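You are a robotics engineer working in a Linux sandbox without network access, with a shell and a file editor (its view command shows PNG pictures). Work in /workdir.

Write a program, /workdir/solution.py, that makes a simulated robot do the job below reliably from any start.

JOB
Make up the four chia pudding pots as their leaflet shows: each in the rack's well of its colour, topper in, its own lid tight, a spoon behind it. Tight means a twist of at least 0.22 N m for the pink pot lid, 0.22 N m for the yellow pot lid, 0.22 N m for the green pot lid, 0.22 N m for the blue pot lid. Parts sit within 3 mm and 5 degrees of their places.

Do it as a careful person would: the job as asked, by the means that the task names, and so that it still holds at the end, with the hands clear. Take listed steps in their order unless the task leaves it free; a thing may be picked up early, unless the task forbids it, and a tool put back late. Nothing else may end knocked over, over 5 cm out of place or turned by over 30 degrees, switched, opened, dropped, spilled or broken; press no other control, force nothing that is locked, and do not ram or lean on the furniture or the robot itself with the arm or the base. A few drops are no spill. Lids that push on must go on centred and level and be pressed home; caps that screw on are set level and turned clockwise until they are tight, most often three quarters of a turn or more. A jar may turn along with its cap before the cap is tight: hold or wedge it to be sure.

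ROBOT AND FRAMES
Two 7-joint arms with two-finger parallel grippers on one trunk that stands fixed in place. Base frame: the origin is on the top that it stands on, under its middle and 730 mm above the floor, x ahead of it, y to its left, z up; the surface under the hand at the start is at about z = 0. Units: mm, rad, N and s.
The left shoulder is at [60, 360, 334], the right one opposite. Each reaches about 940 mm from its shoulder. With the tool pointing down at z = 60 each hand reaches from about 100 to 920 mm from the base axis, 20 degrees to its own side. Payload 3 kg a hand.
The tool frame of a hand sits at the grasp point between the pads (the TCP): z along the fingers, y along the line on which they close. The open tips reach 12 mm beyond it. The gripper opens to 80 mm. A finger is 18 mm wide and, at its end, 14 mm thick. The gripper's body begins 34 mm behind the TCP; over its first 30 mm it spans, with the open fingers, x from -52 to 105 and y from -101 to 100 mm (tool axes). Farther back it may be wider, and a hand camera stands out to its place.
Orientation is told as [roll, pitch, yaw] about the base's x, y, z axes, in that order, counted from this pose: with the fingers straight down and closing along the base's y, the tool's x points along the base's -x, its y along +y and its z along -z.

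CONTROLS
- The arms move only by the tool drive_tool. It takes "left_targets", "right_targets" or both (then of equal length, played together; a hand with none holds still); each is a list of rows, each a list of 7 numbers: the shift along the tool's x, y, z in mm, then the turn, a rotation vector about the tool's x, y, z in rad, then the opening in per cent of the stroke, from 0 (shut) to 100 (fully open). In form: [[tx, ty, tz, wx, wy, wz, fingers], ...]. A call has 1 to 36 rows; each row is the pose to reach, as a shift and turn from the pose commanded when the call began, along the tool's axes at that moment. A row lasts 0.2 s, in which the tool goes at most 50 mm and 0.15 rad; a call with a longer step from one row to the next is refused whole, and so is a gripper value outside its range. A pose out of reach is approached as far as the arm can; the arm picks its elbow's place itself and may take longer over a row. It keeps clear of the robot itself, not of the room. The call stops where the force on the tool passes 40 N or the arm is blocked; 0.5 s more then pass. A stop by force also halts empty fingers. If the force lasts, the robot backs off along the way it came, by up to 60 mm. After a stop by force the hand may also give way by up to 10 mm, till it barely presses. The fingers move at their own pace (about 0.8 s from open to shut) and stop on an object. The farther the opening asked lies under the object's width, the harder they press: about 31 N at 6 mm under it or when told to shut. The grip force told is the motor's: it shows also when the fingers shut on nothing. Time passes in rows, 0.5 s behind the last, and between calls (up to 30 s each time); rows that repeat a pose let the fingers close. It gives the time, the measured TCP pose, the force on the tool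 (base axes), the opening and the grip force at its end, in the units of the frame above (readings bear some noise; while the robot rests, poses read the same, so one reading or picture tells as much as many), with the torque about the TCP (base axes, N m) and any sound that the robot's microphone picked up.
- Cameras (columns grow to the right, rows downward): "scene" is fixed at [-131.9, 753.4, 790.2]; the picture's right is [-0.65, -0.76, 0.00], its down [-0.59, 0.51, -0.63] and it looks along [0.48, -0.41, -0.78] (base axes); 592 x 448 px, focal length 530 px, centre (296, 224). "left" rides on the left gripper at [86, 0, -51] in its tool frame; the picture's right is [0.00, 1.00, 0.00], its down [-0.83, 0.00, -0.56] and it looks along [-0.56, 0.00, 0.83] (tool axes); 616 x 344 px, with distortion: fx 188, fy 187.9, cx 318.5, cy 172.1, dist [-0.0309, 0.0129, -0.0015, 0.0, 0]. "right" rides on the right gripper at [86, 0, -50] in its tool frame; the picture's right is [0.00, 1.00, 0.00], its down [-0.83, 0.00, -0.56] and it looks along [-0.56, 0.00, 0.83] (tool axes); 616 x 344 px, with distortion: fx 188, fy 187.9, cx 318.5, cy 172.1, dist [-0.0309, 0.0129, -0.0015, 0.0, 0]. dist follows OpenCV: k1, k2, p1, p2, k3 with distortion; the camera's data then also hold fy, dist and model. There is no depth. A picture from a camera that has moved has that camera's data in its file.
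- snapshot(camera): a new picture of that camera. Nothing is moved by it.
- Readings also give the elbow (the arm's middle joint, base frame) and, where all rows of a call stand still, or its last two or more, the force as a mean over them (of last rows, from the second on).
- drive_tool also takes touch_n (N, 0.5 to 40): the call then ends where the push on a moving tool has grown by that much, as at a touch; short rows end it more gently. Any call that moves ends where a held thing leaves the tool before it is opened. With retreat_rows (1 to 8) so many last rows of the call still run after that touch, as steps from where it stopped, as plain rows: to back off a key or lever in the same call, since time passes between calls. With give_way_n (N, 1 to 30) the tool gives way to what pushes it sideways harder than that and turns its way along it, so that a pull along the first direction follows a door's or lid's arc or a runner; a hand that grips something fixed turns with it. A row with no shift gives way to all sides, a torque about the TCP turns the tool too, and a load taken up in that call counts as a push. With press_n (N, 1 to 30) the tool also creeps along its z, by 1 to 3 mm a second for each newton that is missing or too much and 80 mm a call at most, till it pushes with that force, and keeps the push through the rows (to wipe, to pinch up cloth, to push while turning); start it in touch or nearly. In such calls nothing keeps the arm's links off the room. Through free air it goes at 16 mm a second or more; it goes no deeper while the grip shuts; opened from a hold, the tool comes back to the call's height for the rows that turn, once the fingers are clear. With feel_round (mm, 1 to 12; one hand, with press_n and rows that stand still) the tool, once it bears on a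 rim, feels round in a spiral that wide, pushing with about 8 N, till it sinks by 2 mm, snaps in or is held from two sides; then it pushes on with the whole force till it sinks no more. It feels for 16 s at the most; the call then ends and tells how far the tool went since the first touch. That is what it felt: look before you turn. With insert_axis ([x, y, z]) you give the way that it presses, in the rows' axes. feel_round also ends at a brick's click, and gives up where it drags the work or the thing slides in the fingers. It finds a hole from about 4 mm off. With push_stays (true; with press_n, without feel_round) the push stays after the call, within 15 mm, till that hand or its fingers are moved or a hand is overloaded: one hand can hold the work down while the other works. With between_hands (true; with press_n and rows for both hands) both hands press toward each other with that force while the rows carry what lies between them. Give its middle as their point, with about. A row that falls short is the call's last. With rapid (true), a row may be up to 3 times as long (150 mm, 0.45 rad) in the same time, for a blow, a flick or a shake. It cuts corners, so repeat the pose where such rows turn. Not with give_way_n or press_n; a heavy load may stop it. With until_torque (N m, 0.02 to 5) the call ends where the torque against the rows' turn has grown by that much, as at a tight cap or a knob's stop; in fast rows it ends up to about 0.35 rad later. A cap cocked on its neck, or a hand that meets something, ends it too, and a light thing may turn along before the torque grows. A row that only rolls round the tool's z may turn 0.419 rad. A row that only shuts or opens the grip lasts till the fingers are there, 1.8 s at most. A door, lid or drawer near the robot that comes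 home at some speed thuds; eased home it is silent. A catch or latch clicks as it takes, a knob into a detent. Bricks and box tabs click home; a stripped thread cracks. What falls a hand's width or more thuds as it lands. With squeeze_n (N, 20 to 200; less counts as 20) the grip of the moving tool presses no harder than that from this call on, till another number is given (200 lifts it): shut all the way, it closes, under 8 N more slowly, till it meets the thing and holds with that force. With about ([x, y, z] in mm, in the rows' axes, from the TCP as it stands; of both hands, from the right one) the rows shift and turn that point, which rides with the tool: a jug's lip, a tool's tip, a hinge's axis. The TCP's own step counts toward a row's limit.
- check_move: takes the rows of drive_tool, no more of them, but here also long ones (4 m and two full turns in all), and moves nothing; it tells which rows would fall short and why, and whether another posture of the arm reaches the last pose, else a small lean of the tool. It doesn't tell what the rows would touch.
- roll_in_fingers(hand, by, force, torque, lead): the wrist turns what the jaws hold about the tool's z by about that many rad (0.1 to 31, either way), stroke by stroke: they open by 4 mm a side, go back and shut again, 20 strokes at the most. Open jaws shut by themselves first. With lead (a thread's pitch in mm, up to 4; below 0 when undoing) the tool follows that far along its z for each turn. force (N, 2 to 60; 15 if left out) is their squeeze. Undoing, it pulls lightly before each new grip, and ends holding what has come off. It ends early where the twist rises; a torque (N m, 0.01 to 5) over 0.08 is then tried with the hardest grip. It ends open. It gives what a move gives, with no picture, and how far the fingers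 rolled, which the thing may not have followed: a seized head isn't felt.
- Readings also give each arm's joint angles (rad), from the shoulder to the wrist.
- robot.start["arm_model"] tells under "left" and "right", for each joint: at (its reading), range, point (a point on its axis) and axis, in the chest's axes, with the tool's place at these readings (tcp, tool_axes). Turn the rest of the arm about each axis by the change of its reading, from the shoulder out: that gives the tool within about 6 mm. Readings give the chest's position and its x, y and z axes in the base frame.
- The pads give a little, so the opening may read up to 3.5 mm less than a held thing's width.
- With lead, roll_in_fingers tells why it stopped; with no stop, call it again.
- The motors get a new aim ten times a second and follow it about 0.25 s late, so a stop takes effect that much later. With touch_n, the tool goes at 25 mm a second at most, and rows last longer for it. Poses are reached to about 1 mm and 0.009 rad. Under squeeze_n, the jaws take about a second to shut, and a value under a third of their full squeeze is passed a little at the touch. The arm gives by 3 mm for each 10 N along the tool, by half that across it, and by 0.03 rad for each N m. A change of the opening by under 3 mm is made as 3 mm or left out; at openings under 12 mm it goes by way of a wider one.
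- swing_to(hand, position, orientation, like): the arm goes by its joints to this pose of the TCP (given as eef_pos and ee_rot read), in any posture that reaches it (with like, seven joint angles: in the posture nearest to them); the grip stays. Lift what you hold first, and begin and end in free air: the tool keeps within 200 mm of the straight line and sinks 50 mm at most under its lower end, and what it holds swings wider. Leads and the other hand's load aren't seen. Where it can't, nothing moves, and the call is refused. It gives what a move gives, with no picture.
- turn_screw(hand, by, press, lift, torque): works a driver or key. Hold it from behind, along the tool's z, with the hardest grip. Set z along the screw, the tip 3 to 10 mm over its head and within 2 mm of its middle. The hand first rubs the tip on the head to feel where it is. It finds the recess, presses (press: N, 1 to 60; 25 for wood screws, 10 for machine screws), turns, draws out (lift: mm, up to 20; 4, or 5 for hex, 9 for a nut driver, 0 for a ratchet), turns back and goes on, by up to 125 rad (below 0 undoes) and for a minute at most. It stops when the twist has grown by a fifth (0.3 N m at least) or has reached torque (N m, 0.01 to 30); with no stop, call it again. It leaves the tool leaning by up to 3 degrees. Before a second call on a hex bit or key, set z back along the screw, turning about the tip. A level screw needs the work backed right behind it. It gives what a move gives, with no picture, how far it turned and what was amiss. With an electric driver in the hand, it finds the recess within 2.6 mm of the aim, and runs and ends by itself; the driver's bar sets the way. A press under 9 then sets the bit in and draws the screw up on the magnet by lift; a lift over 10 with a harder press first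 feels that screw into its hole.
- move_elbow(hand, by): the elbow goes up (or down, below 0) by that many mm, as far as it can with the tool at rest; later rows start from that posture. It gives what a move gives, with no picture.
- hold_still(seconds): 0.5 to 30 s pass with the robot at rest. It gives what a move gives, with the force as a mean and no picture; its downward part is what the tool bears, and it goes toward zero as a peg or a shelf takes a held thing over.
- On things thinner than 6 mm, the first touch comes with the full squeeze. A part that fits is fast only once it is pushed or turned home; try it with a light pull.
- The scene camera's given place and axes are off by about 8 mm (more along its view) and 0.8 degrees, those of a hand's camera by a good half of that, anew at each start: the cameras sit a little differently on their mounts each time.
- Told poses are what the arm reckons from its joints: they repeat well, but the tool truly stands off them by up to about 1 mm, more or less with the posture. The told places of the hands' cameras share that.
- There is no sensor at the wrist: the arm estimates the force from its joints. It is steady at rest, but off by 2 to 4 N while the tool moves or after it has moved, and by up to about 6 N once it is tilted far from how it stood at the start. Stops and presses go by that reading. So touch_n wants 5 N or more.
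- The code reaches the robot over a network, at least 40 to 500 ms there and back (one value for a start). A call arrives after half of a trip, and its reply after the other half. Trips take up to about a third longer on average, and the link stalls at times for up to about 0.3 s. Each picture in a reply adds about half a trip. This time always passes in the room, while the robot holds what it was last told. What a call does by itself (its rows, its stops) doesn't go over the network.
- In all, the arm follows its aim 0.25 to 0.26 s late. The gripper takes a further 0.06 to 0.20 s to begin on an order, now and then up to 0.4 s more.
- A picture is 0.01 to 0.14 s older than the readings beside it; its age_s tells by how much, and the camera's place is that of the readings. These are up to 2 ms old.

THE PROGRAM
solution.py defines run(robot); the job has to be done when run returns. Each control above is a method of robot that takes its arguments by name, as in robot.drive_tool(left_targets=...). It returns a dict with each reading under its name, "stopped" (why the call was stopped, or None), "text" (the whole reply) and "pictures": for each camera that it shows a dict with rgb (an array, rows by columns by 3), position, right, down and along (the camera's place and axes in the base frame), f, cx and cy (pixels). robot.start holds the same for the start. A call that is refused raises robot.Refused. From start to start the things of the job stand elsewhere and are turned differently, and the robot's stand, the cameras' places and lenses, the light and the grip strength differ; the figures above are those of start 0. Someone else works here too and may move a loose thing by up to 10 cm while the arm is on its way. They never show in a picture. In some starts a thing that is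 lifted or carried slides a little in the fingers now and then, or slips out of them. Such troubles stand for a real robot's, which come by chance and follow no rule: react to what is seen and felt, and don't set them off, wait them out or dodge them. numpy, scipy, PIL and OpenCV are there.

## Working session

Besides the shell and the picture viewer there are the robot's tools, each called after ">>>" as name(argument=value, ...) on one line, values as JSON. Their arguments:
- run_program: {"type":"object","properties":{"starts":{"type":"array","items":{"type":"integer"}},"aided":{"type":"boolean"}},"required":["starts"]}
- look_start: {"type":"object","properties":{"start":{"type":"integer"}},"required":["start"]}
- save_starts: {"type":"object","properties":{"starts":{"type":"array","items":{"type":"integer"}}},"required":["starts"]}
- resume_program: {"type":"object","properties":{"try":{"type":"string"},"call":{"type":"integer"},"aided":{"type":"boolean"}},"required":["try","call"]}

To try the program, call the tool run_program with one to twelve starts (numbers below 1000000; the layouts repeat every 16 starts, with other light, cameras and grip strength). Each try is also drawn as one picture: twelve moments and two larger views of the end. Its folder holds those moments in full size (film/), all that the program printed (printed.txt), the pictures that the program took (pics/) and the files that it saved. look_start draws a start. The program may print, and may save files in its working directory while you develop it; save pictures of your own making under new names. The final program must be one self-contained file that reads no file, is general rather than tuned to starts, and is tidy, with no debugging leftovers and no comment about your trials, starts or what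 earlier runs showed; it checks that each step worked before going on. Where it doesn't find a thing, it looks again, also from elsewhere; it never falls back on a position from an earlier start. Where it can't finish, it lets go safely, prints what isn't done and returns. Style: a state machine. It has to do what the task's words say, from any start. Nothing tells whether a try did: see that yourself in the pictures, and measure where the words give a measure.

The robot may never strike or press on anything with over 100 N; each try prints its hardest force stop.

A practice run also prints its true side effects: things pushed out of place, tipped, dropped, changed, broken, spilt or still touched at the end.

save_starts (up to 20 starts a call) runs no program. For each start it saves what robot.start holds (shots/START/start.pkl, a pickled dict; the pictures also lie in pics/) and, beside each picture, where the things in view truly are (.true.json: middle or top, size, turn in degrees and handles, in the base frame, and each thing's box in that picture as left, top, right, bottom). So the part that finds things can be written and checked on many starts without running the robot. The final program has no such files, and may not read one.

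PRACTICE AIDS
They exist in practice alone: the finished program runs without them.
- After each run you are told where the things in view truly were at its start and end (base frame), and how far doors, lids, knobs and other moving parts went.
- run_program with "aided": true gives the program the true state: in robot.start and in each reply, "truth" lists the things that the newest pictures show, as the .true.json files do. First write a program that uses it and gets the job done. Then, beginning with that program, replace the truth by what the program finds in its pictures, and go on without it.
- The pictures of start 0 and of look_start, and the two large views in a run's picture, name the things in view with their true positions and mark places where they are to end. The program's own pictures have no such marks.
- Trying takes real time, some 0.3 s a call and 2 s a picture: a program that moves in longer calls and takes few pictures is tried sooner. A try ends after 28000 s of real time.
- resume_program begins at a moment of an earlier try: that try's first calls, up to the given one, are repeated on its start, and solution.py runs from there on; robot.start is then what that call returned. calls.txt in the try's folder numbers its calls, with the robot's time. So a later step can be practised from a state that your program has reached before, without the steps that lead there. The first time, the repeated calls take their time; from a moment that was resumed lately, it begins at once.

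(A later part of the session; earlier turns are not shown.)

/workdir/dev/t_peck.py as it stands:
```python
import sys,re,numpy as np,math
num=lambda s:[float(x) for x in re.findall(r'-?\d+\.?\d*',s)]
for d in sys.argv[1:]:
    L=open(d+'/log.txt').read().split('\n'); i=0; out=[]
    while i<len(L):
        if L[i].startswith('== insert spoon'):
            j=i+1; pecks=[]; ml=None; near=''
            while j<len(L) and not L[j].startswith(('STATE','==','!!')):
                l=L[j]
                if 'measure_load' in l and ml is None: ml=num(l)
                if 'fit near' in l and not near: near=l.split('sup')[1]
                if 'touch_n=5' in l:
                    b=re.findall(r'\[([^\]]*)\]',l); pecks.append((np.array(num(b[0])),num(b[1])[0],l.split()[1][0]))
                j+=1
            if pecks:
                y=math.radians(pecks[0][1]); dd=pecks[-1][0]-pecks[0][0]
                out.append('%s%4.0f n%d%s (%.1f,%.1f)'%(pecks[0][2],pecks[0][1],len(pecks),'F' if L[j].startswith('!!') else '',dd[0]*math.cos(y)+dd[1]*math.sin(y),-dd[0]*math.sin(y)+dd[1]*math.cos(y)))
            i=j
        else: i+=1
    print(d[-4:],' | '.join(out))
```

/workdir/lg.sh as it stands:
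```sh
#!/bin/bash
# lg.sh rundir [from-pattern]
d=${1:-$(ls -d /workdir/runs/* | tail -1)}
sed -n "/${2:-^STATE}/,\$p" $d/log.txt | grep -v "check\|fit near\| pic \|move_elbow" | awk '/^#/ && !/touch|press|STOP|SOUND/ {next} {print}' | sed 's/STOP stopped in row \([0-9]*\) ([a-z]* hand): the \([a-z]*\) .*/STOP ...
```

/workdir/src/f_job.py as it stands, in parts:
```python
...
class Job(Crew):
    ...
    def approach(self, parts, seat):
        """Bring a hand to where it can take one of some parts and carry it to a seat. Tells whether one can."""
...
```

>>> run_program(starts=[1028,1029,1030,1032,1033,1034,1036,1037,1038,1039,1040,1041])

```text
start 1028: the program ran to its end; ended at 1496 s after 658 calls; force stops 0; side effects: none; picture: runs/052_start1028/film.png
truly, at the start (base frame, mm): white pot rack middle [323.0, 350.0, 20.0], turned -90.0 degrees; pink pudding pot middle [392.0, 34.0, 39.0], turned -29.0 degrees; bamboo spoon middle [460.0, 412.0, 20.0], turned 92.0 degrees; yellow pudding pot middle [484.0, 493.0, 39.0], turned -86.0 degrees; granola topper middle [128.0, 526.0, 13.0], turned -92.0 degrees; bamboo spoon middle [461.0, 366.0, 20.0], turned 92.0 degrees; green pudding pot middle [341.0, 666.0, 39.0], turned -91.0 degrees; strawberry topper middle [363.0, 590.0, 13.0], turned -66.0 degrees; bamboo spoon middle [463.0, 320.0, 20.0], turned 92.0 degrees; blue pudding pot middle [444.0, 184.0, 39.0], turned -60.0 degrees; granola topper middle [353.0, 135.0, 13.0], turned -93.0 degrees; bamboo spoon middle [464.0, 274.0, 20.0], turned 92.0 degrees; pink pot lid middle [152.0, 626.0, 14.0], turned -82.0 degrees; yellow pot lid middle [185.0, 243.0, 14.0], turned -100.0 degrees; green pot lid middle [499.0, 51.0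, 14.0], turned -70.0 degrees; blue pot lid middle [548.0, 645.0, 14.0], turned -94.0 degrees
truly, at the end (base frame, mm): white pot rack middle [328.0, 350.0, 20.0], turned -91.0 degrees; pink pudding pot middle [314.0, 480.0, 45.0], turned -123.0 degrees; strawberry topper middle [313.0, 309.0, 84.0], turned 127.0 degrees; bamboo spoon middle [369.0, 392.0, 66.0], turned 90.0 degrees; yellow pudding pot middle [314.0, 394.0, 45.0], turned -23.0 degrees; granola topper middle [312.0, 222.0, 84.0], turned 127.0 degrees; bamboo spoon middle [370.0, 479.0, 66.0], turned 90.0 degrees; green pudding pot middle [313.0, 308.0, 45.0], turned 88.0 degrees; strawberry topper middle [313.0, 480.0, 84.0], turned -140.0 degrees; bamboo spoon middle [368.0, 307.0, 66.0], turned 90.0 degrees; blue pudding pot middle [312.0, 222.0, 45.0], turned -151.0 degrees; granola topper middle [313.0, 393.0, 84.0], turned -131.0 degrees; bamboo spoon middle [367.0, 222.0, 66.0], turned 90.0 degrees; pink pot lid middle [314.0, 480.0, 86.0], turned 67.0 degrees; yellow pot lid middle [314.0, 394.0, 86.0], turned 105.0 degrees; green pot lid middle [313.0, 308.0, 86.0], turned 103.0 degrees
All four pots are made up.

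start 1029: the program ran to its end; ended at 2193 s after 852 calls; force stops 1, the hardest at 40 N; side effects: none; picture: runs/052_start1029/film.png
truly, at the start (base frame, mm): white pot rack middle [323.0, 50.0, 20.0], turned -90.0 degrees; pink pudding pot middle [360.0, -259.0, 39.0], turned -105.0 degrees; strawberry topper middle [154.0, -242.0, 13.0], turned -107.0 degrees; bamboo spoon middle [467.0, 124.0, 20.0], turned 83.0 degrees; yellow pudding pot middle [494.0, 216.0, 39.0], turned -113.0 degrees; granola topper middle [186.0, 226.0, 13.0], turned -123.0 degrees; bamboo spoon middle [461.0, 79.0, 20.0], turned 83.0 degrees; green pudding pot middle [347.0, 357.0, 39.0], turned -94.0 degrees; strawberry topper middle [324.0, 285.0, 13.0], turned -90.0 degrees; bamboo spoon middle [456.0, 33.0, 20.0], turned 83.0 degrees; blue pudding pot middle [424.0, -115.0, 39.0], turned -67.0 degrees; granola topper middle [330.0, -174.0, 13.0], turned -86.0 degrees; bamboo spoon middle [450.0, -12.0, 20.0], turned 83.0 degrees; pink pot lid middle [233.0, 368.0, 14.0], turned -80.0 degrees; yellow pot lid middle [219.0, -96.0, 14.0], turned -97.0 degrees; green pot lid middle [552.0, -267.0, 14.0], turned -115.0 degrees
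truly, at the end (base frame, mm): white pot rack middle [327.0, 51.0, 20.0], turned -91.0 degrees; pink pudding pot middle [315.0, 180.0, 45.0], turned -173.0 degrees; strawberry topper middle [315.0, 180.0, 84.0], turned -146.0 degrees; bamboo spoon middle [370.0, 179.0, 66.0], turned 89.0 degrees; yellow pudding pot middle [314.0, 95.0, 45.0], turned -145.0 degrees; granola topper middle [311.0, -78.0, 84.0], turned -107.0 degrees; bamboo spoon middle [367.0, 8.0, 66.0], turned 89.0 degrees; green pudding pot middle [311.0, 9.0, 45.0], turned 60.0 degrees; strawberry topper middle [311.0, 9.0, 84.0], turned 132.0 degrees; bamboo spoon middle [368.0, 94.0, 66.0], turned 89.0 degrees; blue pudding pot middle [310.0, -78.0, 45.0], turned -154.0 degrees; granola topper middle [313.0, 95.0, 84.0], turned -140.0 degrees; bamboo spoon middle [365.0, -79.0, 66.0], turned 89.0 degrees; pink pot lid middle [315.0, 180.0, 86.0], turned -137.0 degrees; yellow pot lid middle [314.0, 95.0, 86.0], turned -176.0 degrees; green pot lid middle [311.0, 9.0, 86.0], turned 92.0 degrees
pink pot in its well: the right arm was stopped on its way (stopped in row 4 (right hand): the held thing left the tool; the commanded pose is now the measured one)
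yellow pot in its well: the fingers met something beside the yellow pot
topper in the pink pot: the right arm was stopped on its way (stopped in row 4 (right hand): the held thing left the tool; the commanded pose is now the measured one)
All four pots are made up.

start 1030: the program ran to its end; ended at 1585 s after 711 calls; force stops 0; side effects: none; picture: runs/052_start1030/film.png
truly, at the start (base frame, mm): white pot rack middle [314.0, 152.0, 20.0], turned -91.0 degrees; pink pudding pot middle [346.0, -154.0, 39.0], turned -79.0 degrees; bamboo spoon middle [473.0, 203.0, 20.0], turned 88.0 degrees; yellow pudding pot middle [491.0, 304.0, 39.0], turned -74.0 degrees; granola topper middle [181.0, 267.0, 13.0], turned -94.0 degrees; bamboo spoon middle [471.0, 157.0, 20.0], turned 88.0 degrees; green pudding pot middle [393.0, 454.0, 39.0], turned -62.0 degrees; strawberry topper middle [313.0, 402.0, 13.0], turned -90.0 degrees; bamboo spoon middle [469.0, 111.0, 20.0], turned 88.0 degrees; blue pudding pot middle [501.0, -45.0, 39.0], turned -92.0 degrees; granola topper middle [330.0, -73.0, 13.0], turned -92.0 degrees; bamboo spoon middle [467.0, 65.0, 20.0], turned 88.0 degrees; pink pot lid middle [212.0, 469.0, 14.0], turned -92.0 degrees; green pot lid middle [477.0, -153.0, 14.0], turned -85.0 degrees; blue pot lid middle [483.0, 406.0, 14.0], turned -104.0 degrees; silver pole middle [413.0, -260.0, 80.0], turned -90.0 degrees
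truly, at the end (base frame, mm): white pot rack middle [316.0, 150.0, 20.0], turned -92.0 degrees; pink pudding pot middle [306.0, 280.0, 45.0], turned 132.0 degrees; strawberry topper middle [301.0, 107.0, 84.0], turned 21.0 degrees; bamboo spoon middle [361.0, 278.0, 66.0], turned 87.0 degrees; yellow pudding pot middle [303.0, 194.0, 45.0], turned -18.0 degrees; granola topper middle [298.0, 22.0, 84.0], turned -164.0 degrees; bamboo spoon middle [358.0, 192.0, 66.0], turned 88.0 degrees; green pudding pot middle [301.0, 108.0, 45.0], turned 169.0 degrees; strawberry topper middle [307.0, 280.0, 84.0], turned 158.0 degrees; bamboo spoon middle [353.0, 20.0, 66.0], turned 88.0 degrees; blue pudding pot middle [298.0, 22.0, 45.0], turned 159.0 degrees; granola topper middle [303.0, 194.0, 84.0], turned -76.0 degrees; bamboo spoon middle [356.0, 106.0, 66.0], turned 88.0 degrees; pink pot lid middle [306.0, 280.0, 86.0], turned 19.0 degrees; yellow pot lid middle [303.0, 194.0, 86.0], turned 76.0 degrees; green pot lid middle [301.0, 108.0, 86.0], turned 149.0 degrees
All four pots are made up.

start 1032: the program ran to its end; ended at 1922 s after 750 calls; force stops 0; side effects: none; picture: runs/052_start1032/film.png
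truly, at the start (base frame, mm): white pot rack middle [323.0, 250.0, 20.0], turned -90.0 degrees; pink pudding pot middle [333.0, -55.0, 39.0], turned -93.0 degrees; strawberry topper middle [139.0, -22.0, 13.0], turned -114.0 degrees; bamboo spoon middle [464.0, 313.0, 20.0], turned 89.0 degrees; yellow pudding pot middle [499.0, 389.0, 39.0], turned -93.0 degrees; granola topper middle [210.0, 349.0, 13.0], turned -27.0 degrees; bamboo spoon middle [464.0, 267.0, 20.0], turned 89.0 degrees; green pudding pot middle [428.0, 444.0, 39.0], turned -93.0 degrees; strawberry topper middle [343.0, 480.0, 13.0], turned -103.0 degrees; bamboo spoon middle [463.0, 221.0, 20.0], turned 89.0 degrees; blue pudding pot middle [453.0, 59.0, 39.0], turned -117.0 degrees; granola topper middle [365.0, 27.0, 13.0], turned -86.0 degrees; bamboo spoon middle [462.0, 175.0, 20.0], turned 89.0 degrees; pink pot lid middle [99.0, 513.0, 14.0], turned 67.0 degrees; yellow pot lid middle [195.0, 131.0, 14.0], turned -103.0 degrees; green pot lid middle [548.0, -56.0, 14.0], turned -83.0 degrees
truly, at the end (base frame, mm): white pot rack middle [326.0, 250.0, 20.0], turned -90.0 degrees; pink pudding pot middle [312.0, 380.0, 45.0], turned 107.0 degrees; strawberry topper middle [311.0, 208.0, 84.0], turned 118.0 degrees; bamboo spoon middle [367.0, 379.0, 66.0], turned 90.0 degrees; yellow pudding pot middle [312.0, 294.0, 45.0], turned -54.0 degrees; granola topper middle [310.0, 121.0, 84.0], turned 25.0 degrees; bamboo spoon middle [366.0, 293.0, 66.0], turned 90.0 degrees; green pudding pot middle [311.0, 207.0, 45.0], turned 162.0 degrees; strawberry topper middle [312.0, 379.0, 84.0], turned 116.0 degrees; bamboo spoon middle [366.0, 121.0, 66.0], turned 90.0 degrees; blue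 pudding pot middle [311.0, 121.0, 45.0], turned 176.0 degrees; granola topper middle [311.0, 293.0, 84.0], turned -161.0 degrees; bamboo spoon middle [366.0, 207.0, 66.0], turned 90.0 degrees; pink pot lid middle [312.0, 380.0, 86.0], turned -171.0 degrees; yellow pot lid middle [312.0, 294.0, 86.0], turned 143.0 degrees; green pot lid middle [311.0, 207.0, 86.0], turned 42.0 degrees
blue lid on: the left arm was stopped on its way (stopped in row 4 (left hand): the held thing left the tool; the commanded pose is now the measured one)
All four pots are made up.

start 1033: the program ran to its end; ended at 1389 s after 643 calls; force stops 0; side effects: none; picture: runs/052_start1033/film.png
truly, at the start (base frame, mm): white pot rack middle [323.0, 350.0, 20.0], turned -90.0 degrees; pink pudding pot middle [393.0, 56.0, 39.0], turned -93.0 degrees; bamboo spoon middle [467.0, 410.0, 20.0], turned 90.0 degrees; yellow pudding pot middle [473.0, 572.0, 39.0], turned -122.0 degrees; granola topper middle [161.0, 510.0, 13.0], turned -113.0 degrees; bamboo spoon middle [467.0, 364.0, 20.0], turned 90.0 degrees; green pudding pot middle [327.0, 662.0, 39.0], turned -92.0 degrees; strawberry topper middle [321.0, 572.0, 13.0], turned -73.0 degrees; bamboo spoon middle [467.0, 318.0, 20.0], turned 90.0 degrees; blue pudding pot middle [492.0, 148.0, 39.0], turned -75.0 degrees; granola topper middle [332.0, 136.0, 13.0], turned -86.0 degrees; bamboo spoon middle [467.0, 272.0, 20.0], turned 90.0 degrees; pink pot lid middle [177.0, 628.0, 14.0], turned 97.0 degrees; yellow pot lid middle [184.0, 216.0, 14.0], turned -72.0 degrees; green pot lid middle [555.0, 43.0, 14.0], turned -69.0 degrees; blue pot lid middle [482.0, 669.0, 14.0], turned -71.0 degrees
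truly, at the end (base frame, mm): white pot rack middle [329.0, 352.0, 20.0], turned -91.0 degrees; pink pudding pot middle [315.0, 481.0, 45.0], turned -77.0 degrees; strawberry topper middle [314.0, 309.0, 84.0], turned 163.0 degrees; bamboo spoon middle [370.0, 480.0, 66.0], turned 89.0 degrees; yellow pudding pot middle [314.0, 395.0, 45.0], turned 109.0 degrees; granola topper middle [313.0, 222.0, 84.0], turned 96.0 degrees; bamboo spoon middle [372.0, 393.0, 66.0], turned 90.0 degrees; green pudding pot middle [313.0, 310.0, 45.0], turned 96.0 degrees; strawberry topper middle [315.0, 481.0, 84.0], turned 173.0 degrees; bamboo spoon middle [368.0, 222.0, 66.0], turned 89.0 degrees; blue pudding pot middle [313.0, 223.0, 45.0], turned 14.0 degrees; granola topper middle [314.0, 395.0, 84.0], turned -44.0 degrees; bamboo spoon middle [369.0, 309.0, 66.0], turned 90.0 degrees; pink pot lid middle [315.0, 481.0, 86.0], turned -115.0 degrees; yellow pot lid middle [314.0, 395.0, 86.0], turned 180.0 degrees; green pot lid middle [313.0, 310.0, 86.0], turned -147.0 degrees
All four pots are made up.

start 1034: the program ran to its end; ended at 2258 s after 963 calls; force stops 0; side effects: none; picture: runs/052_start1034/film.png
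truly, at the start (base frame, mm): white pot rack middle [323.0, 350.0, 20.0], turned -90.0 degrees; pink pudding pot middle [345.0, 40.0, 39.0], turned -95.0 degrees; strawberry topper middle [141.0, 47.0, 13.0], turned 139.0 degrees; bamboo spoon middle [468.0, 425.0, 20.0], turned 86.0 degrees; yellow pudding pot middle [500.0, 568.0, 39.0], turned -99.0 degrees; granola topper middle [174.0, 485.0, 13.0], turned -77.0 degrees; bamboo spoon middle [465.0, 379.0, 20.0], turned 86.0 degrees; green pudding pot middle [365.0, 651.0, 39.0], turned -70.0 degrees; strawberry topper middle [232.0, 578.0, 13.0], turned -88.0 degrees; bamboo spoon middle [463.0, 334.0, 20.0], turned 86.0 degrees; blue pudding pot middle [462.0, 134.0, 39.0], turned -60.0 degrees; granola topper middle [361.0, 118.0, 13.0], turned -88.0 degrees; bamboo spoon middle [460.0, 288.0, 20.0], turned 86.0 degrees; yellow pot lid middle [127.0, 205.0, 14.0], turned -118.0 degrees; green pot lid middle [554.0, 29.0, 14.0], turned -93.0 degrees; blue pot lid middle [468.0, 659.0, 14.0], turned 104.0 degrees
truly, at the end (base frame, mm): white pot rack middle [322.0, 350.0, 20.0], turned -91.0 degrees; pink pudding pot middle [309.0, 479.0, 45.0], turned -62.0 degrees; strawberry topper middle [306.0, 306.0, 84.0], turned -134.0 degrees; bamboo spoon middle [468.0, 425.0, 20.0], turned 86.0 degrees; yellow pudding pot middle [308.0, 393.0, 45.0], turned 7.0 degrees; granola topper middle [306.0, 222.0, 84.0], turned 98.0 degrees; bamboo spoon middle [363.0, 392.0, 66.0], turned 90.0 degrees; green pudding pot middle [306.0, 306.0, 45.0], turned -86.0 degrees; strawberry topper middle [309.0, 479.0, 84.0], turned 167.0 degrees; bamboo spoon middle [361.0, 220.0, 66.0], turned 89.0 degrees; blue pudding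 pot middle [306.0, 221.0, 45.0], turned -150.0 degrees; granola topper middle [308.0, 393.0, 84.0], turned -83.0 degrees; bamboo spoon middle [364.0, 478.0, 66.0], turned 90.0 degrees; pink pot lid middle [309.0, 479.0, 86.0], turned 45.0 degrees; yellow pot lid middle [308.0, 393.0, 86.0], turned 97.0 degrees; green pot lid middle [306.0, 306.0, 86.0], turned -30.0 degrees
green lid tight: the right arm cannot go on
green lid tight: the right arm cannot go on
green lid tight: the right arm cannot go on
green lid tight: the right arm cannot go on
green lid tight: the right arm cannot go on
Not done: green lid tight; spoon behind the green pot; spoon facing the green pot

start 1036: the program ran to its end; ended at 1595 s after 701 calls; force stops 2, the hardest at 46 N; side effects: none; picture: runs/052_start1036/film.png
truly, at the start (base frame, mm): white pot rack middle [336.0, 51.0, 20.0], turned -90.0 degrees; pink pudding pot middle [381.0, -257.0, 39.0], turned -86.0 degrees; strawberry topper middle [133.0, -224.0, 13.0], turned -61.0 degrees; bamboo spoon middle [471.0, 119.0, 20.0], turned 90.0 degrees; yellow pudding pot middle [483.0, 253.0, 39.0], turned -95.0 degrees; granola topper middle [184.0, 194.0, 13.0], turned -105.0 degrees; bamboo spoon middle [471.0, 73.0, 20.0], turned 90.0 degrees; green pudding pot middle [347.0, 352.0, 39.0], turned -102.0 degrees; strawberry topper middle [329.0, 271.0, 13.0], turned -79.0 degrees; bamboo spoon middle [471.0, 27.0, 20.0], turned 90.0 degrees; blue pudding pot middle [462.0, -135.0, 39.0], turned -97.0 degrees; granola topper middle [319.0, -165.0, 13.0], turned -95.0 degrees; bamboo spoon middle [471.0, -19.0, 20.0], turned 90.0 degrees; pink pot lid middle [193.0, 352.0, 14.0], turned -54.0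 degrees; yellow pot lid middle [206.0, -96.0, 14.0], turned 174.0 degrees; green pot lid middle [504.0, -256.0, 14.0], turned -96.0 degrees
truly, at the end (base frame, mm): white pot rack middle [339.0, 53.0, 20.0], turned -91.0 degrees; pink pudding pot middle [326.0, 182.0, 45.0], turned 141.0 degrees; strawberry topper middle [323.0, 11.0, 84.0], turned -141.0 degrees; bamboo spoon middle [380.0, 96.0, 66.0], turned 89.0 degrees; yellow pudding pot middle [324.0, 97.0, 45.0], turned -103.0 degrees; granola topper middle [323.0, -76.0, 84.0], turned -84.0 degrees; bamboo spoon middle [381.0, 181.0, 66.0], turned 89.0 degrees; green pudding pot middle [324.0, 10.0, 45.0], turned 18.0 degrees; strawberry topper middle [326.0, 181.0, 84.0], turned -111.0 degrees; bamboo spoon middle [379.0, 9.0, 66.0], turned 90.0 degrees; blue pudding pot middle [324.0, -76.0, 45.0], turned -138.0 degrees; granola topper middle [324.0, 97.0, 84.0], turned 175.0 degrees; bamboo spoon middle [378.0, -77.0, 66.0], turned 90.0 degrees; pink pot lid middle [326.0, 182.0, 86.0], turned -175.0 degrees; yellow pot lid middle [324.0, 97.0, 86.0], turned 16.0 degrees; green pot lid middle [324.0, 10.0, 86.0], turned 67.0 degrees
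All four pots are made up.

start 1037: the program ran to its end; ended at 1485 s after 675 calls; force stops 0; side effects: none; picture: runs/052_start1037/film.png
truly, at the start (base frame, mm): white pot rack middle [334.0, 347.0, 20.0], turned -90.0 degrees; pink pudding pot middle [330.0, 36.0, 39.0], turned -97.0 degrees; bamboo spoon middle [470.0, 419.0, 20.0], turned 90.0 degrees; yellow pudding pot middle [457.0, 559.0, 39.0], turned -106.0 degrees; granola topper middle [114.0, 486.0, 13.0], turned -91.0 degrees; bamboo spoon middle [470.0, 373.0, 20.0], turned 90.0 degrees; green pudding pot middle [365.0, 673.0, 39.0], turned -68.0 degrees; strawberry topper middle [363.0, 576.0, 13.0], turned 120.0 degrees; bamboo spoon middle [470.0, 327.0, 20.0], turned 90.0 degrees; blue pudding pot middle [488.0, 185.0, 39.0], turned -116.0 degrees; granola topper middle [397.0, 117.0, 13.0], turned -175.0 degrees; bamboo spoon middle [470.0, 281.0, 20.0], turned 90.0 degrees; pink pot lid middle [217.0, 541.0, 14.0], turned -28.0 degrees; yellow pot lid middle [185.0, 162.0, 14.0], turned -79.0 degrees; green pot lid middle [498.0, 11.0, 14.0], turned 98.0 degrees; blue pot lid middle [544.0, 618.0, 14.0], turned -95.0 degrees
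truly, at the end (base frame, mm): white pot rack middle [337.0, 345.0, 20.0], turned -90.0 degrees; pink pudding pot middle [323.0, 475.0, 45.0], turned -46.0 degrees; strawberry topper middle [322.0, 302.0, 84.0], turned -150.0 degrees; bamboo spoon middle [378.0, 387.0, 66.0], turned 90.0 degrees; yellow pudding pot middle [323.0, 388.0, 45.0], turned 120.0 degrees; granola topper middle [321.0, 216.0, 84.0], turned 95.0 degrees; bamboo spoon middle [378.0, 474.0, 66.0], turned 89.0 degrees; green pudding pot middle [322.0, 302.0, 45.0], turned -51.0 degrees; strawberry topper middle [322.0, 475.0, 84.0], turned 52.0 degrees; bamboo spoon middle [379.0, 300.0, 66.0], turned 90.0 degrees; blue pudding pot middle [321.0, 216.0, 45.0], turned 100.0 degrees; granola topper middle [323.0, 389.0, 84.0], turned 137.0 degrees; bamboo spoon middle [376.0, 215.0, 66.0], turned 90.0 degrees; pink pot lid middle [323.0, 475.0, 86.0], turned 137.0 degrees; yellow pot lid middle [323.0, 388.0, 86.0], turned -163.0 degrees; green pot lid middle [322.0, 302.0, 86.0], turned -91.0 degrees
blue pot in its well: the left arm was stopped on its way (stopped in row 4 (left hand): the held thing left the tool; the commanded pose is now the measured one)
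All four pots are made up.

start 1038: the program ran to its end; ended at 1506 s after 647 calls; force stops 0; side effects: none; picture: runs/052_start1038/film.png
truly, at the start (base frame, mm): white pot rack middle [323.0, 350.0, 20.0], turned -90.0 degrees; pink pudding pot middle [331.0, 32.0, 39.0], turned -91.0 degrees; bamboo spoon middle [456.0, 421.0, 20.0], turned 91.0 degrees; yellow pudding pot middle [464.0, 571.0, 39.0], turned -64.0 degrees; granola topper middle [180.0, 489.0, 13.0], turned -67.0 degrees; bamboo spoon middle [457.0, 375.0, 20.0], turned 91.0 degrees; green pudding pot middle [368.0, 661.0, 39.0], turned -68.0 degrees; strawberry topper middle [209.0, 572.0, 13.0], turned -88.0 degrees; bamboo spoon middle [458.0, 329.0, 20.0], turned 91.0 degrees; blue pudding pot middle [457.0, 195.0, 39.0], turned -102.0 degrees; granola topper middle [330.0, 110.0, 13.0], turned -73.0 degrees; bamboo spoon middle [458.0, 283.0, 20.0], turned 91.0 degrees; pink pot lid middle [141.0, 664.0, 14.0], turned -64.0 degrees; yellow pot lid middle [137.0, 177.0, 14.0], turned -104.0 degrees; green pot lid middle [524.0, 76.0, 14.0], turned -30.0 degrees; blue pot lid middle [486.0, 658.0, 14.0], turned -76.0 degrees
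truly, at the end (base frame, mm): white pot rack middle [326.0, 351.0, 20.0], turned -90.0 degrees; pink pudding pot middle [312.0, 480.0, 45.0], turned 168.0 degrees; strawberry topper middle [312.0, 480.0, 84.0], turned -82.0 degrees; bamboo spoon middle [367.0, 221.0, 66.0], turned 90.0 degrees; yellow pudding pot middle [311.0, 394.0, 45.0], turned -179.0 degrees; granola topper middle [312.0, 222.0, 84.0], turned 104.0 degrees; bamboo spoon middle [367.0, 394.0, 66.0], turned 91.0 degrees; green pudding pot middle [312.0, 308.0, 45.0], turned 124.0 degrees; strawberry topper middle [312.0, 308.0, 84.0], turned 99.0 degrees; bamboo spoon middle [367.0, 308.0, 66.0], turned 90.0 degrees; blue pudding pot middle [312.0, 222.0, 45.0], turned 156.0 degrees; granola topper middle [311.0, 394.0, 84.0], turned -69.0 degrees; bamboo spoon middle [367.0, 480.0, 66.0], turned 90.0 degrees; pink pot lid middle [312.0, 480.0, 86.0], turned 89.0 degrees; yellow pot lid middle [311.0, 394.0, 86.0], turned 114.0 degrees; green pot lid middle [312.0, 308.0, 86.0], turned -149.0 degrees
All four pots are made up.

start 1039: the program ran to its end; ended at 1961 s after 788 calls; force stops 0; side effects: none; picture: runs/052_start1039/film.png
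truly, at the start (base frame, mm): white pot rack middle [300.0, 50.0, 20.0], turned -89.0 degrees; pink pudding pot middle [325.0, -255.0, 39.0], turned -90.0 degrees; strawberry topper middle [178.0, -263.0, 13.0], turned 40.0 degrees; bamboo spoon middle [463.0, 152.0, 20.0], turned 77.0 degrees; yellow pudding pot middle [415.0, 266.0, 39.0], turned -102.0 degrees; granola topper middle [134.0, 144.0, 13.0], turned -55.0 degrees; bamboo spoon middle [453.0, 107.0, 20.0], turned 77.0 degrees; green pudding pot middle [324.0, 363.0, 39.0], turned -69.0 degrees; strawberry topper middle [326.0, 276.0, 13.0], turned -109.0 degrees; bamboo spoon middle [442.0, 62.0, 20.0], turned 77.0 degrees; blue pudding pot middle [443.0, -121.0, 39.0], turned -94.0 degrees; granola topper middle [344.0, -172.0, 13.0], turned 108.0 degrees; bamboo spoon middle [432.0, 18.0, 20.0], turned 77.0 degrees; pink pot lid middle [220.0, 345.0, 14.0], turned -96.0 degrees; yellow pot lid middle [185.0, -146.0, 14.0], turned -118.0 degrees; green pot lid middle [506.0, -279.0, 14.0], turned -67.0 degrees
truly, at the end (base frame, mm): white pot rack middle [300.0, 50.0, 20.0], turned -89.0 degrees; pink pudding pot middle [283.0, 180.0, 45.0], turned -120.0 degrees; strawberry topper middle [285.0, 8.0, 84.0], turned -41.0 degrees; bamboo spoon middle [342.0, -79.0, 66.0], turned 91.0 degrees; yellow pudding pot middle [284.0, 94.0, 45.0], turned 150.0 degrees; granola topper middle [287.0, -79.0, 84.0], turned -104.0 degrees; bamboo spoon middle [341.0, 8.0, 66.0], turned 91.0 degrees; green pudding pot middle [285.0, 8.0, 45.0], turned 170.0 degrees; strawberry topper middle [283.0, 179.0, 84.0], turned -133.0 degrees; bamboo spoon middle [339.0, 94.0, 66.0], turned 91.0 degrees; blue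 pudding pot middle [287.0, -79.0, 45.0], turned -173.0 degrees; granola topper middle [284.0, 94.0, 84.0], turned 88.0 degrees; bamboo spoon middle [338.0, 179.0, 66.0], turned 91.0 degrees; pink pot lid middle [283.0, 180.0, 86.0], turned 72.0 degrees; yellow pot lid middle [284.0, 94.0, 86.0], turned 64.0 degrees; green pot lid middle [285.0, 8.0, 86.0], turned -165.0 degrees
pink pot in its well: the right arm was stopped on its way (stopped in row 4 (right hand): the held thing left the tool; the commanded pose is now the measured one)
All four pots are made up.

start 1040: the program ran to its end; ended at 1444 s after 679 calls; force stops 0; side effects: none; picture: runs/052_start1040/film.png
truly, at the start (base frame, mm): white pot rack middle [323.0, 250.0, 20.0], turned -90.0 degrees; pink pudding pot middle [370.0, -64.0, 39.0], turned -104.0 degrees; strawberry topper middle [281.0, -59.0, 13.0], turned 85.0 degrees; bamboo spoon middle [470.0, 319.0, 20.0], turned 90.0 degrees; yellow pudding pot middle [441.0, 415.0, 39.0], turned -78.0 degrees; granola topper middle [213.0, 480.0, 13.0], turned -117.0 degrees; bamboo spoon middle [470.0, 273.0, 20.0], turned 90.0 degrees; green pudding pot middle [310.0, 547.0, 39.0], turned 106.0 degrees; strawberry topper middle [345.0, 470.0, 13.0], turned -93.0 degrees; bamboo spoon middle [471.0, 227.0, 20.0], turned 90.0 degrees; blue pudding pot middle [429.0, 97.0, 39.0], turned -107.0 degrees; granola topper middle [323.0, 11.0, 13.0], turned -89.0 degrees; bamboo spoon middle [471.0, 181.0, 20.0], turned 90.0 degrees; pink pot lid middle [100.0, 505.0, 14.0], turned -139.0 degrees; yellow pot lid middle [153.0, 148.0, 14.0], turned -113.0 degrees; green pot lid middle [506.0, -87.0, 14.0], turned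 72.0 degrees
truly, at the end (base frame, mm): white pot rack middle [327.0, 248.0, 20.0], turned -90.0 degrees; pink pudding pot middle [312.0, 378.0, 45.0], turned 81.0 degrees; strawberry topper middle [312.0, 204.0, 84.0], turned -87.0 degrees; bamboo spoon middle [369.0, 290.0, 66.0], turned 90.0 degrees; yellow pudding pot middle [312.0, 291.0, 45.0], turned 169.0 degrees; granola topper middle [312.0, 119.0, 84.0], turned 89.0 degrees; bamboo spoon middle [367.0, 377.0, 66.0], turned 90.0 degrees; green pudding pot middle [312.0, 205.0, 45.0], turned -35.0 degrees; strawberry topper middle [312.0, 377.0, 84.0], turned 121.0 degrees; bamboo spoon middle [367.0, 205.0, 66.0], turned 90.0 degrees; blue pudding pot middle [312.0, 118.0, 45.0], turned -161.0 degrees; granola topper middle [312.0, 291.0, 84.0], turned -132.0 degrees; bamboo spoon middle [367.0, 119.0, 66.0], turned 90.0 degrees; pink pot lid middle [312.0, 378.0, 86.0], turned 29.0 degrees; yellow pot lid middle [312.0, 291.0, 86.0], turned 96.0 degrees; green pot lid middle [312.0, 205.0, 86.0], turned -126.0 degrees
All four pots are made up.

start 1041: the program ran to its end; ended at 1479 s after 699 calls; force stops 1, the hardest at 40 N; side effects: none; picture: runs/052_start1041/film.png
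truly, at the start (base frame, mm): white pot rack middle [334.0, 148.0, 20.0], turned -90.0 degrees; pink pudding pot middle [390.0, -167.0, 39.0], turned -106.0 degrees; strawberry topper middle [110.0, -144.0, 13.0], turned -77.0 degrees; bamboo spoon middle [466.0, 183.0, 20.0], turned 89.0 degrees; yellow pudding pot middle [449.0, 326.0, 39.0], turned -119.0 degrees; granola topper middle [195.0, 371.0, 13.0], turned -103.0 degrees; bamboo spoon middle [465.0, 137.0, 20.0], turned 89.0 degrees; green pudding pot middle [377.0, 461.0, 39.0], turned -89.0 degrees; strawberry topper middle [227.0, 295.0, 13.0], turned -85.0 degrees; bamboo spoon middle [464.0, 91.0, 20.0], turned 89.0 degrees; blue pudding pot middle [478.0, -68.0, 39.0], turned -109.0 degrees; granola topper middle [347.0, -84.0, 13.0], turned -163.0 degrees; bamboo spoon middle [463.0, 45.0, 20.0], turned 89.0 degrees; pink pot lid middle [198.0, 465.0, 14.0], turned -78.0 degrees; yellow pot lid middle [240.0, -107.0, 14.0], turned -66.0 degrees; green pot lid middle [470.0, -173.0, 14.0], turned 0.0 degrees
truly, at the end (base frame, mm): white pot rack middle [336.0, 147.0, 20.0], turned -90.0 degrees; pink pudding pot middle [321.0, 276.0, 45.0], turned 85.0 degrees; strawberry topper middle [321.0, 104.0, 84.0], turned 113.0 degrees; bamboo spoon middle [378.0, 274.0, 66.0], turned 90.0 degrees; yellow pudding pot middle [321.0, 190.0, 45.0], turned 93.0 degrees; granola topper middle [322.0, 17.0, 84.0], turned 107.0 degrees; bamboo spoon middle [377.0, 190.0, 66.0], turned 90.0 degrees; green pudding pot middle [321.0, 104.0, 45.0], turned 121.0 degrees; strawberry topper middle [321.0, 276.0, 84.0], turned -165.0 degrees; bamboo spoon middle [377.0, 18.0, 66.0], turned 91.0 degrees; blue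 pudding pot middle [323.0, 17.0, 45.0], turned 151.0 degrees; granola topper middle [321.0, 190.0, 84.0], turned 100.0 degrees; bamboo spoon middle [377.0, 104.0, 66.0], turned 90.0 degrees; pink pot lid middle [321.0, 276.0, 86.0], turned 25.0 degrees; yellow pot lid middle [321.0, 190.0, 86.0], turned 9.0 degrees; green pot lid middle [321.0, 104.0, 86.0], turned -128.0 degrees
All four pots are made up.
```

```bash
cd /workdir && grep -B14 -m2 "^!!" runs/052_start1034/log.txt | grep -v "fit " | cut -c1-230 | head -34; grep -c "approach.*fallen" runs/052*/log.txt | tr '\n' ' '; python3 dev/t_peck.py runs/052* | tail -14
```

```text
#477 r3 t1135 [305.8 305.7  88. ] [152.1  -0.1] F [ 0.4 -0.1  9.4] Mz -0.02 w58.9 press_n=10.0
#478 r16 t1139 [307.8 306.5  86.4] [34.9 -0.6] F [4.3 1.3 7.7] Mz 0.09 w58.9 press_n=10.0
#479 r2 t1141 [307.6 306.3  86.4] [34.7 -0.7] F [4.4 3.4 5.3] Mz 0.00 w58.7
#480 r2 t1142 [307.6 306.2  86.4] [34.7 -0.6] F [ 0.1  0.7 -1.5] Mz -0.09 w69.7
#481 r18 t1147 [305.2 305.6  85.3] [152.1   0.2] F [1.4 0.6 0.2] Mz -0.06 w69.7
#482 r2 t1149 [305.5 305.8  85.4] [152.1   0.2] F [ 2.1  0.8 -0.2] Mz -0.09 w58.3
#483 r3 t1151 [306.  306.4  85.2] [152.2   0.2] F [ 2.2 -1.6 10.4] Mz -0.03 w58.3 press_n=10.0
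#484 r3 t1152 [306.2 306.9  84.9] [152.2   0.1] F [ 1.6 -4.4 17.5] Mz 0.05 w58.3 press_n=18.0
#485 r3 t1154 [306.  307.1  84.9] [152.2   0.1] F [ 1.7 -5.8 22.5] Mz 0.17 w58.3 press_n=24.0
#486 r3 t1156 [306.2 307.6  84.6] [152.2   0.1] F [-0.6 -8.6 29.9] Mz 0.15 w58.1 press_n=29.0
#487 r7 t1158 [307.  309.2  84.4] [107.6  -0.2] F [ 1.6 -4.8 29. ] Mz 0.15 w58.1 press_n=29.0
#488 r2 t1159 [306.4 308.1  84.4] [107.3  -0.2] F [ 3.1  2.8 10.9] Mz 0.04 w58.1
#489 r2 t1162 [306.4 308.   84.4] [107.3  -0.1] F [ 0.8  1.3 -1.6] Mz -0.06 w70.2
#490 r10 t1165 [306.1 304.3  82. ] [152.1  -0. ] F [ 2.3  0.2 -0.7] Mz -0.06 w70.2
!! green lid tight: the right arm cannot go on
--
#589 r2 t1422 [305.7 305.1  90.3] [147.4  -0.3] F [ 2.4 -0.4 -1.7] Mz 0.13 w58.7
#590 r3 t1423 [306.  306.2  89.9] [147.6  -0.3] F [ 1.1 -5.2 11.9] Mz 0.22 w58.7 press_n=10.0
#591 r3 t1425 [306.  306.6  89.8] [147.5  -0.4] F [ 1.  -4.5 18.7] Mz 0.05 w58.7 press_n=18.0
#592 r16 t1429 [307.1 307.2  89.3] [30.2 -1.3] F [ 0.7 -3.1 16.5] Mz 0.16 w58.7 press_n=18.0
#593 r2 t1430 [307.1 307.   89.4] [30.  -1.4] F [2.4 2.  6.1] Mz 0.11 w58.7
#594 r2 t1433 [306.9 306.9  89.3] [30.  -1.3] F [ 1.1  2.7 -2.1] Mz -0.03 w69.7
#595 r18 t1437 [303.9 304.1  85. ] [147.2  -0.3] F [-0.3  2.7 -0.3] Mz -0.09 w69.7
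#596 r2 t1439 [304.4 304.3  85.6] [147.1  -0.3] F [ 0.8  4.7 -1.4] Mz -0.14 w58.1
#597 r3 t1441 [304.7 304.9  85.2] [147.1  -0.3] F [0.6 1.2 9.6] Mz -0.14 w58.1 press_n=10.0
#598 r3 t1442 [305.4 305.6  84.4] [147.1  -0.5] F [ 1.4  0.5 15.9] Mz -0.18 w58.1 press_n=18.0
#599 r16 t1446 [306.3 306.8  84. ] [30.  -1.4] F [ 3.2  1.8 18.1] Mz 0.14 w58.0 press_n=18.0
#600 r2 t1448 [306.2 306.5  84.1] [29.7 -1.3] F [2.6 4.5 7.3] Mz -0.02 w58.0
#601 r2 t1450 [306.4 306.1  84.1] [29.6 -1.2] F [-0.5  2.1 -1.3] Mz -0.02 w70.0
#602 r18 t1455 [303.5 303.4  84.4] [147.5  -0.1] F [-0.8  1.7 -1.5] Mz 0.06 w70.0
!! green lid tight: the right arm cannot go on
runs/052_start1028/log.txt:0 runs/052_start1029/log.txt:0 runs/052_start1030/log.txt:0 runs/052_start1032/log.txt:0 runs/052_start1033/log.txt:0 runs/052_start1034/log.txt:0 runs/052_start1036/log.txt:0 runs/052_start1037/log.txt:0 runs/052_start1038/log.txt:0 runs/052_start1039/log.txt:2 runs/052_start1040/log.txt:0 runs/052_start1041/log.txt:0 1028 l-150 n1 (-0.0,0.0) | l 160 n1 (0.0,-0.0) | l 150 n1 (0.0,-0.0) | l 150 n1 (0.0,-0.0)
1029 l-150 n1 (-0.0,0.0) | l 150 n1 (0.0,-0.0) | l 150 n1 (0.0,-0.0) | r 150 n1 (0.0,-0.0)
1030 l-150 n1 (-0.0,0.0) | l 170 n1 (0.0,-0.0) | l 150 n1 (0.0,-0.0) | l 160 n2 (1.0,-0.1)
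1032 l-150 n1 (-0.0,0.0) | l 160 n1 (0.0,-0.0) | l 150 n1 (0.0,-0.0) | l 160 n1 (0.0,-0.0)
1033 l-150 n1 (-0.0,0.0) | l 180 n1 (0.0,-0.0) | l 160 n1 (0.0,-0.0) | l 150 n2 (-1.0,0.5)
1034 l-150 n27 (-3.0,0.1) | l 170 n1 (0.0,-0.0) | l 160 n2 (0.1,-0.7)
1036 l-150 n1 (-0.0,0.0) | l 170 n1 (0.0,-0.0) | l 150 n1 (0.0,-0.0) | r 150 n8 (-0.3,1.0)
1037 l-100 n1 (-0.0,0.0) | l-180 n1 (-0.0,0.0) | l 150 n1 (0.0,-0.0) | l 150 n1 (0.0,-0.0)
1038 l-150 n1 (-0.0,0.0) | l 170 n1 (0.0,-0.0) | l 150 n1 (0.0,-0.0) | l 150 n1 (0.0,-0.0)
1039 l-160 n1 (-0.0,0.0) | l 160 n1 (0.0,-0.0) | r 160 n1 (0.0,-0.0) | r 160 n1 (0.0,-0.0)
1040 l-160 n1 (-0.0,0.0) | l 160 n1 (0.0,-0.0) | l 180 n1 (0.0,-0.0) | l 150 n1 (0.0,-0.0)
1041 l-150 n1 (-0.0,0.0) | l 170 n1 (0.0,-0.0) | l 150 n1 (0.0,-0.0) | l 150 n1 (0.0,-0.0)
```

```bash
cd /workdir && for r in 1033 1028; do grep "^== \(insert\|tighten\|turn\|inspect\)\|fit rack" runs/052_start$r/log.txt | awk '/^==/{t=$2" "$3" "$4; next} t!=""{match($0,/\[[^]]*\]/); printf "%s %s | ", t, substr($0,RSTART,RLENGTH-5); t=""} END{print ""}'; done; grep -h -B2 -A1 "STOP.*40 N\|STOP.* 4[0-9] N" runs/052_start1036/log.txt runs/052_start1041/log.txt runs/052_start1029/log.txt | cut -c1-220
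```

```text
insert pink pot [324.1 350.3   | insert yellow pot [324.3 349.9   | insert green pot [323.9 349.7   | insert blue pot [323.8 349.6   | insert topper in [324.4 349.6   | insert topper in [324.2 349.7   | insert topper in [324.4 349.9   | insert topper in [324.  350.2   | insert pink lid [325.  349.4   | insert yellow lid [324.9 351.5   | insert green lid [327.9 351.4   | insert blue lid [327.5 351.2   | insert spoon behind [328.7 351.6   | turn spoon facing [329.1 351.8   | insert spoon behind [328.1 351.7   | turn spoon facing [329.5 352.2   | insert spoon behind [328.9 351.7   | turn spoon facing [330.  351.8   | insert spoon behind [328.7 351.4   | turn spoon facing [329.4 351.    | inspect spoon facing [329.5 351.5   | 
insert pink pot [323.6 350.2   | insert yellow pot [322.3 350.3   | insert green pot [323.2 350.1   | insert blue pot [323.  349.9   | insert topper in [323.9 349.5   | insert topper in [324.  349.5   | insert topper in [323.7 349.8   | insert topper in [323.4 350.1   | insert pink lid [324.1 349.    | insert yellow lid [323.8 349.8   | insert green lid [325.4 349.4   | insert blue lid [325.9 348.6   | insert spoon behind [327.4 351.6   | turn spoon facing [327.7 351.5   | insert spoon behind [327.7 351.3   | turn spoon facing [328.2 351.    | insert spoon behind [327.5 351.1   | turn spoon facing [328.5 350.8   | insert spoon behind [327.1 351.4   | turn spoon facing [328.7 350.8   | inspect spoon facing [328.1 349.7   | 
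#264 l3 t589 [322.2 180.7  90. ] [67.8 -0. ] F [-1.6  2.3 14.2] Mz 0.08 w57.9 press_n=18.0
#265 l3 t590 [322.5 180.2  90.1] [67.8  0.1] F [-2.9  4.8 19.2] Mz 0.06 w57.9 press_n=24.0
#266 l3 t592 [322.6 180.1  89.9] [67.8  0.1] F [ 2.6  0.7 -1.1] Mz 0.14 w57.9 press_n=29.0 STOP stopped in row 3 (left hand): the force on the tool passed its limit at 46 N (the readings are from after the stop); the com
#267 l7 t593 [324.9 179.3  88. ] [58.4 -0.1] F [ 0.2 -0.3 -1.8] Mz 0.06 w57.9 press_n=29.0 STOP stopped in row 3 (left hand): the force on the tool passed its limit at 42 N (the readings are from after the stop); the com
#268 l2 t594 [324.9 179.3  87.8] [58.4 -0. ] F [ 0.1  0.5 -1.7] Mz 0.01 w69.8
--
#427 l3 t858 [320.1 104.3  89.9] [58.   0.2] F [-2.   3.1 23.4] Mz -0.15 w58.7 press_n=24.0
#428 l3 t859 [320.1 104.1  86.1] [57.8  0.2] F [-3.6  3.  23.9] Mz -0.21 w58.7 press_n=29.0
#429 l7 t861 [319.6 104.3  78.5] [21.9  0.1] F [ 0.2 -0.5  1.7] Mz -0.19 w58.0 press_n=29.0 STOP stopped in row 7 (left hand): the force on the tool passed its limit at 40 N (the readings are from after the stop); the co
#430 l2 t862 [319.7 104.3  78.4] [21.9  0.1] F [ 1.6 -1.1 -0.8] Mz -0.19 w69.8
--
#449 l3 t1114 [310.7 178.4  90.1] [66.5 -0.2] F [-2.3  1.2  5.2] Mz -0.08 w58.0 press_n=10.0
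#450 l3 t1116 [310.9 178.4  90.1] [66.5  0. ] F [-2.3  1.4 15.5] Mz -0.05 w58.0 press_n=18.0
#451 l3 t1117 [311.1 178.2  89.6] [66.5 -0. ] F [-2.3 -0.8  0. ] Mz -0.02 w58.0 press_n=24.0 STOP stopped in row 3 (left hand): the force on the tool passed its limit at 40 N (the readings are from after the stop); the c
#452 l3 t1119 [312.5 177.   85.1] [66.6 -0. ] F [-7.1  3.9 21.3] Mz 0.10 w58.0 press_n=29.0
```

```bash
cd /workdir && W=130 ./lg.sh runs/052_start1034 "== fetch spoon behind the pink" | grep -v "short_of 1[01]" | awk '/touch_n=5/{n++; if(n>3&&n<15||n>17&&n<26) next} {print}' | head -48
```

```text
== fetch spoon behind the pink pot
   approach left spoon [400.1 291.2  19.5] cost 161 yaw -3 lean 36
   fit spoon comb [448.1 359.1   0. ] d [0.4 1.7 0. ] tilt 0.0 sup 0.90 n 144
   fit spoon [401.7 292.9  19.5] d [ 1.3 -0.   0. ] tilt 90.0 sup 0.96 n 136
#716 l16 t1728 [459.6 289.   50.5] [-3.5 35.8] F [ 2.7  3.3 -0.1] Mz 0.56 w25.6 touch_n=9
#717 l8 t1731 [459.4 289.8  20.2] [-3.4 36.2] F [1.6 1.6 0.9] Mz 0.44 w25.6 touch_n=7.0
== insert spoon behind the pink pot
   fit spoon [363.8 477.6  83. ] d [ 0.3 -0.4 -1.2] tilt 0.5 sup 0.86 n 55
   fit spoon [363.7 477.8  78.5] d [ 0.2 -0.3 -0.7] tilt 0.3 sup 0.81 n 52
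   fit spoon [363.7 477.8  75.2] d [ 0.2 -0.3  1. ] tilt 0.3 sup 0.81 n 56
   fit spoon [363.8 477.7  65.9] d [ 0.2 -0.4 -3.3] tilt 0.4 sup 0.76 n 65
   measure_load [47.1  0.1 35.5] lean -53.8
   fit rack [321.1 350.2   1.1] d [0.3 0.7 1.1] tilt 0.0 sup 0.86 n 363
   aim [363.6 478.4  29.8]
#725 l5 t1751 [364.7 478.9 100.2] [-150.   -54.1] F [1.7 1.1 0. ] Mz 0.34 w6.7 touch_n=5 STOP force
#729 l5 t1756 [362.7 478.1 100.1] [-150.   -53.8] F [1.9 1.6 0.6] Mz 0.41 w6.7 touch_n=5 STOP force
#734 l5 t1764 [364.6 479.9 100.1] [-150.   -53.8] F [1.5 2.7 0. ] Mz 0.41 w6.7 touch_n=5 STOP force
   fit spoon [386.  423.1 193.1] d [ 0.2 -0.4 -0.1] tilt 53.8 sup 0.69 n 44
   fit spoon [386.  423.1 192.7] d [ 0.2 -0.5  4.4] tilt 53.8 sup 0.69 n 44
   fit spoon [386.  423.2 184.8] d [ 0.2 -0.3  1.5] tilt 53.8 sup 0.58 n 40
   fit spoon [386.1 423.  181.5] d [ 0.3 -0.5  3.2] tilt 53.8 sup 0.62 n 45
   measure_load [47.1  0.6 35.7] lean -53.8
   fit rack [321. 349.   0.] d [-4.1 -1.2  0. ] tilt 0.0 sup 0.71 n 251
   fit rack [303.8 315.9   0. ] d [-1.4  1.6  0. ] tilt 0.0 sup 0.11 n 47
   fit rack [321. 349.   0.] d [-0.1 -1.2  0. ] tilt 0.0 sup 0.70 n 249
   look_past_load [321. 349.   0.]
   fit spoon [362.6 477.5  84.7] d [-0.2  0.3  0.2] tilt 0.6 sup 0.86 n 55
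   fit spoon [362.5 477.8  79. ] d [-0.3  0.6 -0.6] tilt 0.8 sup 0.88 n 58
   fit spoon [362.6 477.6  75.6] d [-0.3  0.5  1. ] tilt 0.6 sup 0.79 n 55
   fit spoon [362.5 477.7  66.1] d [-0.3  0.6 -3.5] tilt 0.6 sup 0.70 n 62
   measure_load [47.   0.2 35.6] lean -53.8
   aim [363.2 478.3  29.6]
#791 l5 t1850 [363.4 478.6 100.1] [-150.  -54.] F [0.3 3.1 0.4] Mz 0.49 w6.7 touch_n=5 STOP force
#795 l5 t1855 [364.7 479.1 100. ] [-150.1  -54. ] F [2.5 4.2 0.2] Mz 0.58 w6.7 touch_n=5 STOP force
#798 l5 t1860 [364.9 480.2 100.3] [-150.   -53.4] F [0.9 3.3 1. ] Mz 0.59 w6.7 touch_n=5 STOP force
#833 l5 t1910 [362.3 477.5  99.9] [-150.   -53.6] F [2.6 1.5 0.9] Mz 0.25 w6.7 touch_n=5 STOP force
#838 l5 t1918 [367.4 480.3  88.8] [-150.   -53.8] F [ 3.4  4.  -1.6] Mz 0.37 w6.7 touch_n=5
   short_of 0.3
   fit spoon [364.  478.1   7.5] d [0.7 0.6 1.5] tilt 2.1 sup 0.48 n 67
   fit spoon [364.  478.1   7.6] d [ 0.7  0.5 -6.4] tilt 1.9 sup 0.49 n 68
   fit spoon [364.7 478.5  20.2] d [ 1.3  0.9 -1.8] tilt 4.4 sup 0.53 n 74
   fit spoon [364.5 478.5  29.5] d [ 1.1  1.  -0.5] tilt 2.6 sup 0.51 n 71
   look_at [364.  478.1   7.6] tilt 1.9 sup 0.49
STATE 841
== turn spoon facing the pink pot
   hover_for left lean 0 -60 -> 89
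   fit rack [321.9 350.    0.3] d [0.9 1.  0.3] tilt 0.0 sup 0.64 n 112
#846 l8 t1935 [364.5 478.5 113.5] [-59.6   0.1] F [-0.2 -0.3  1.7] Mz 0.10 w21.6 touch_n=7.0
```

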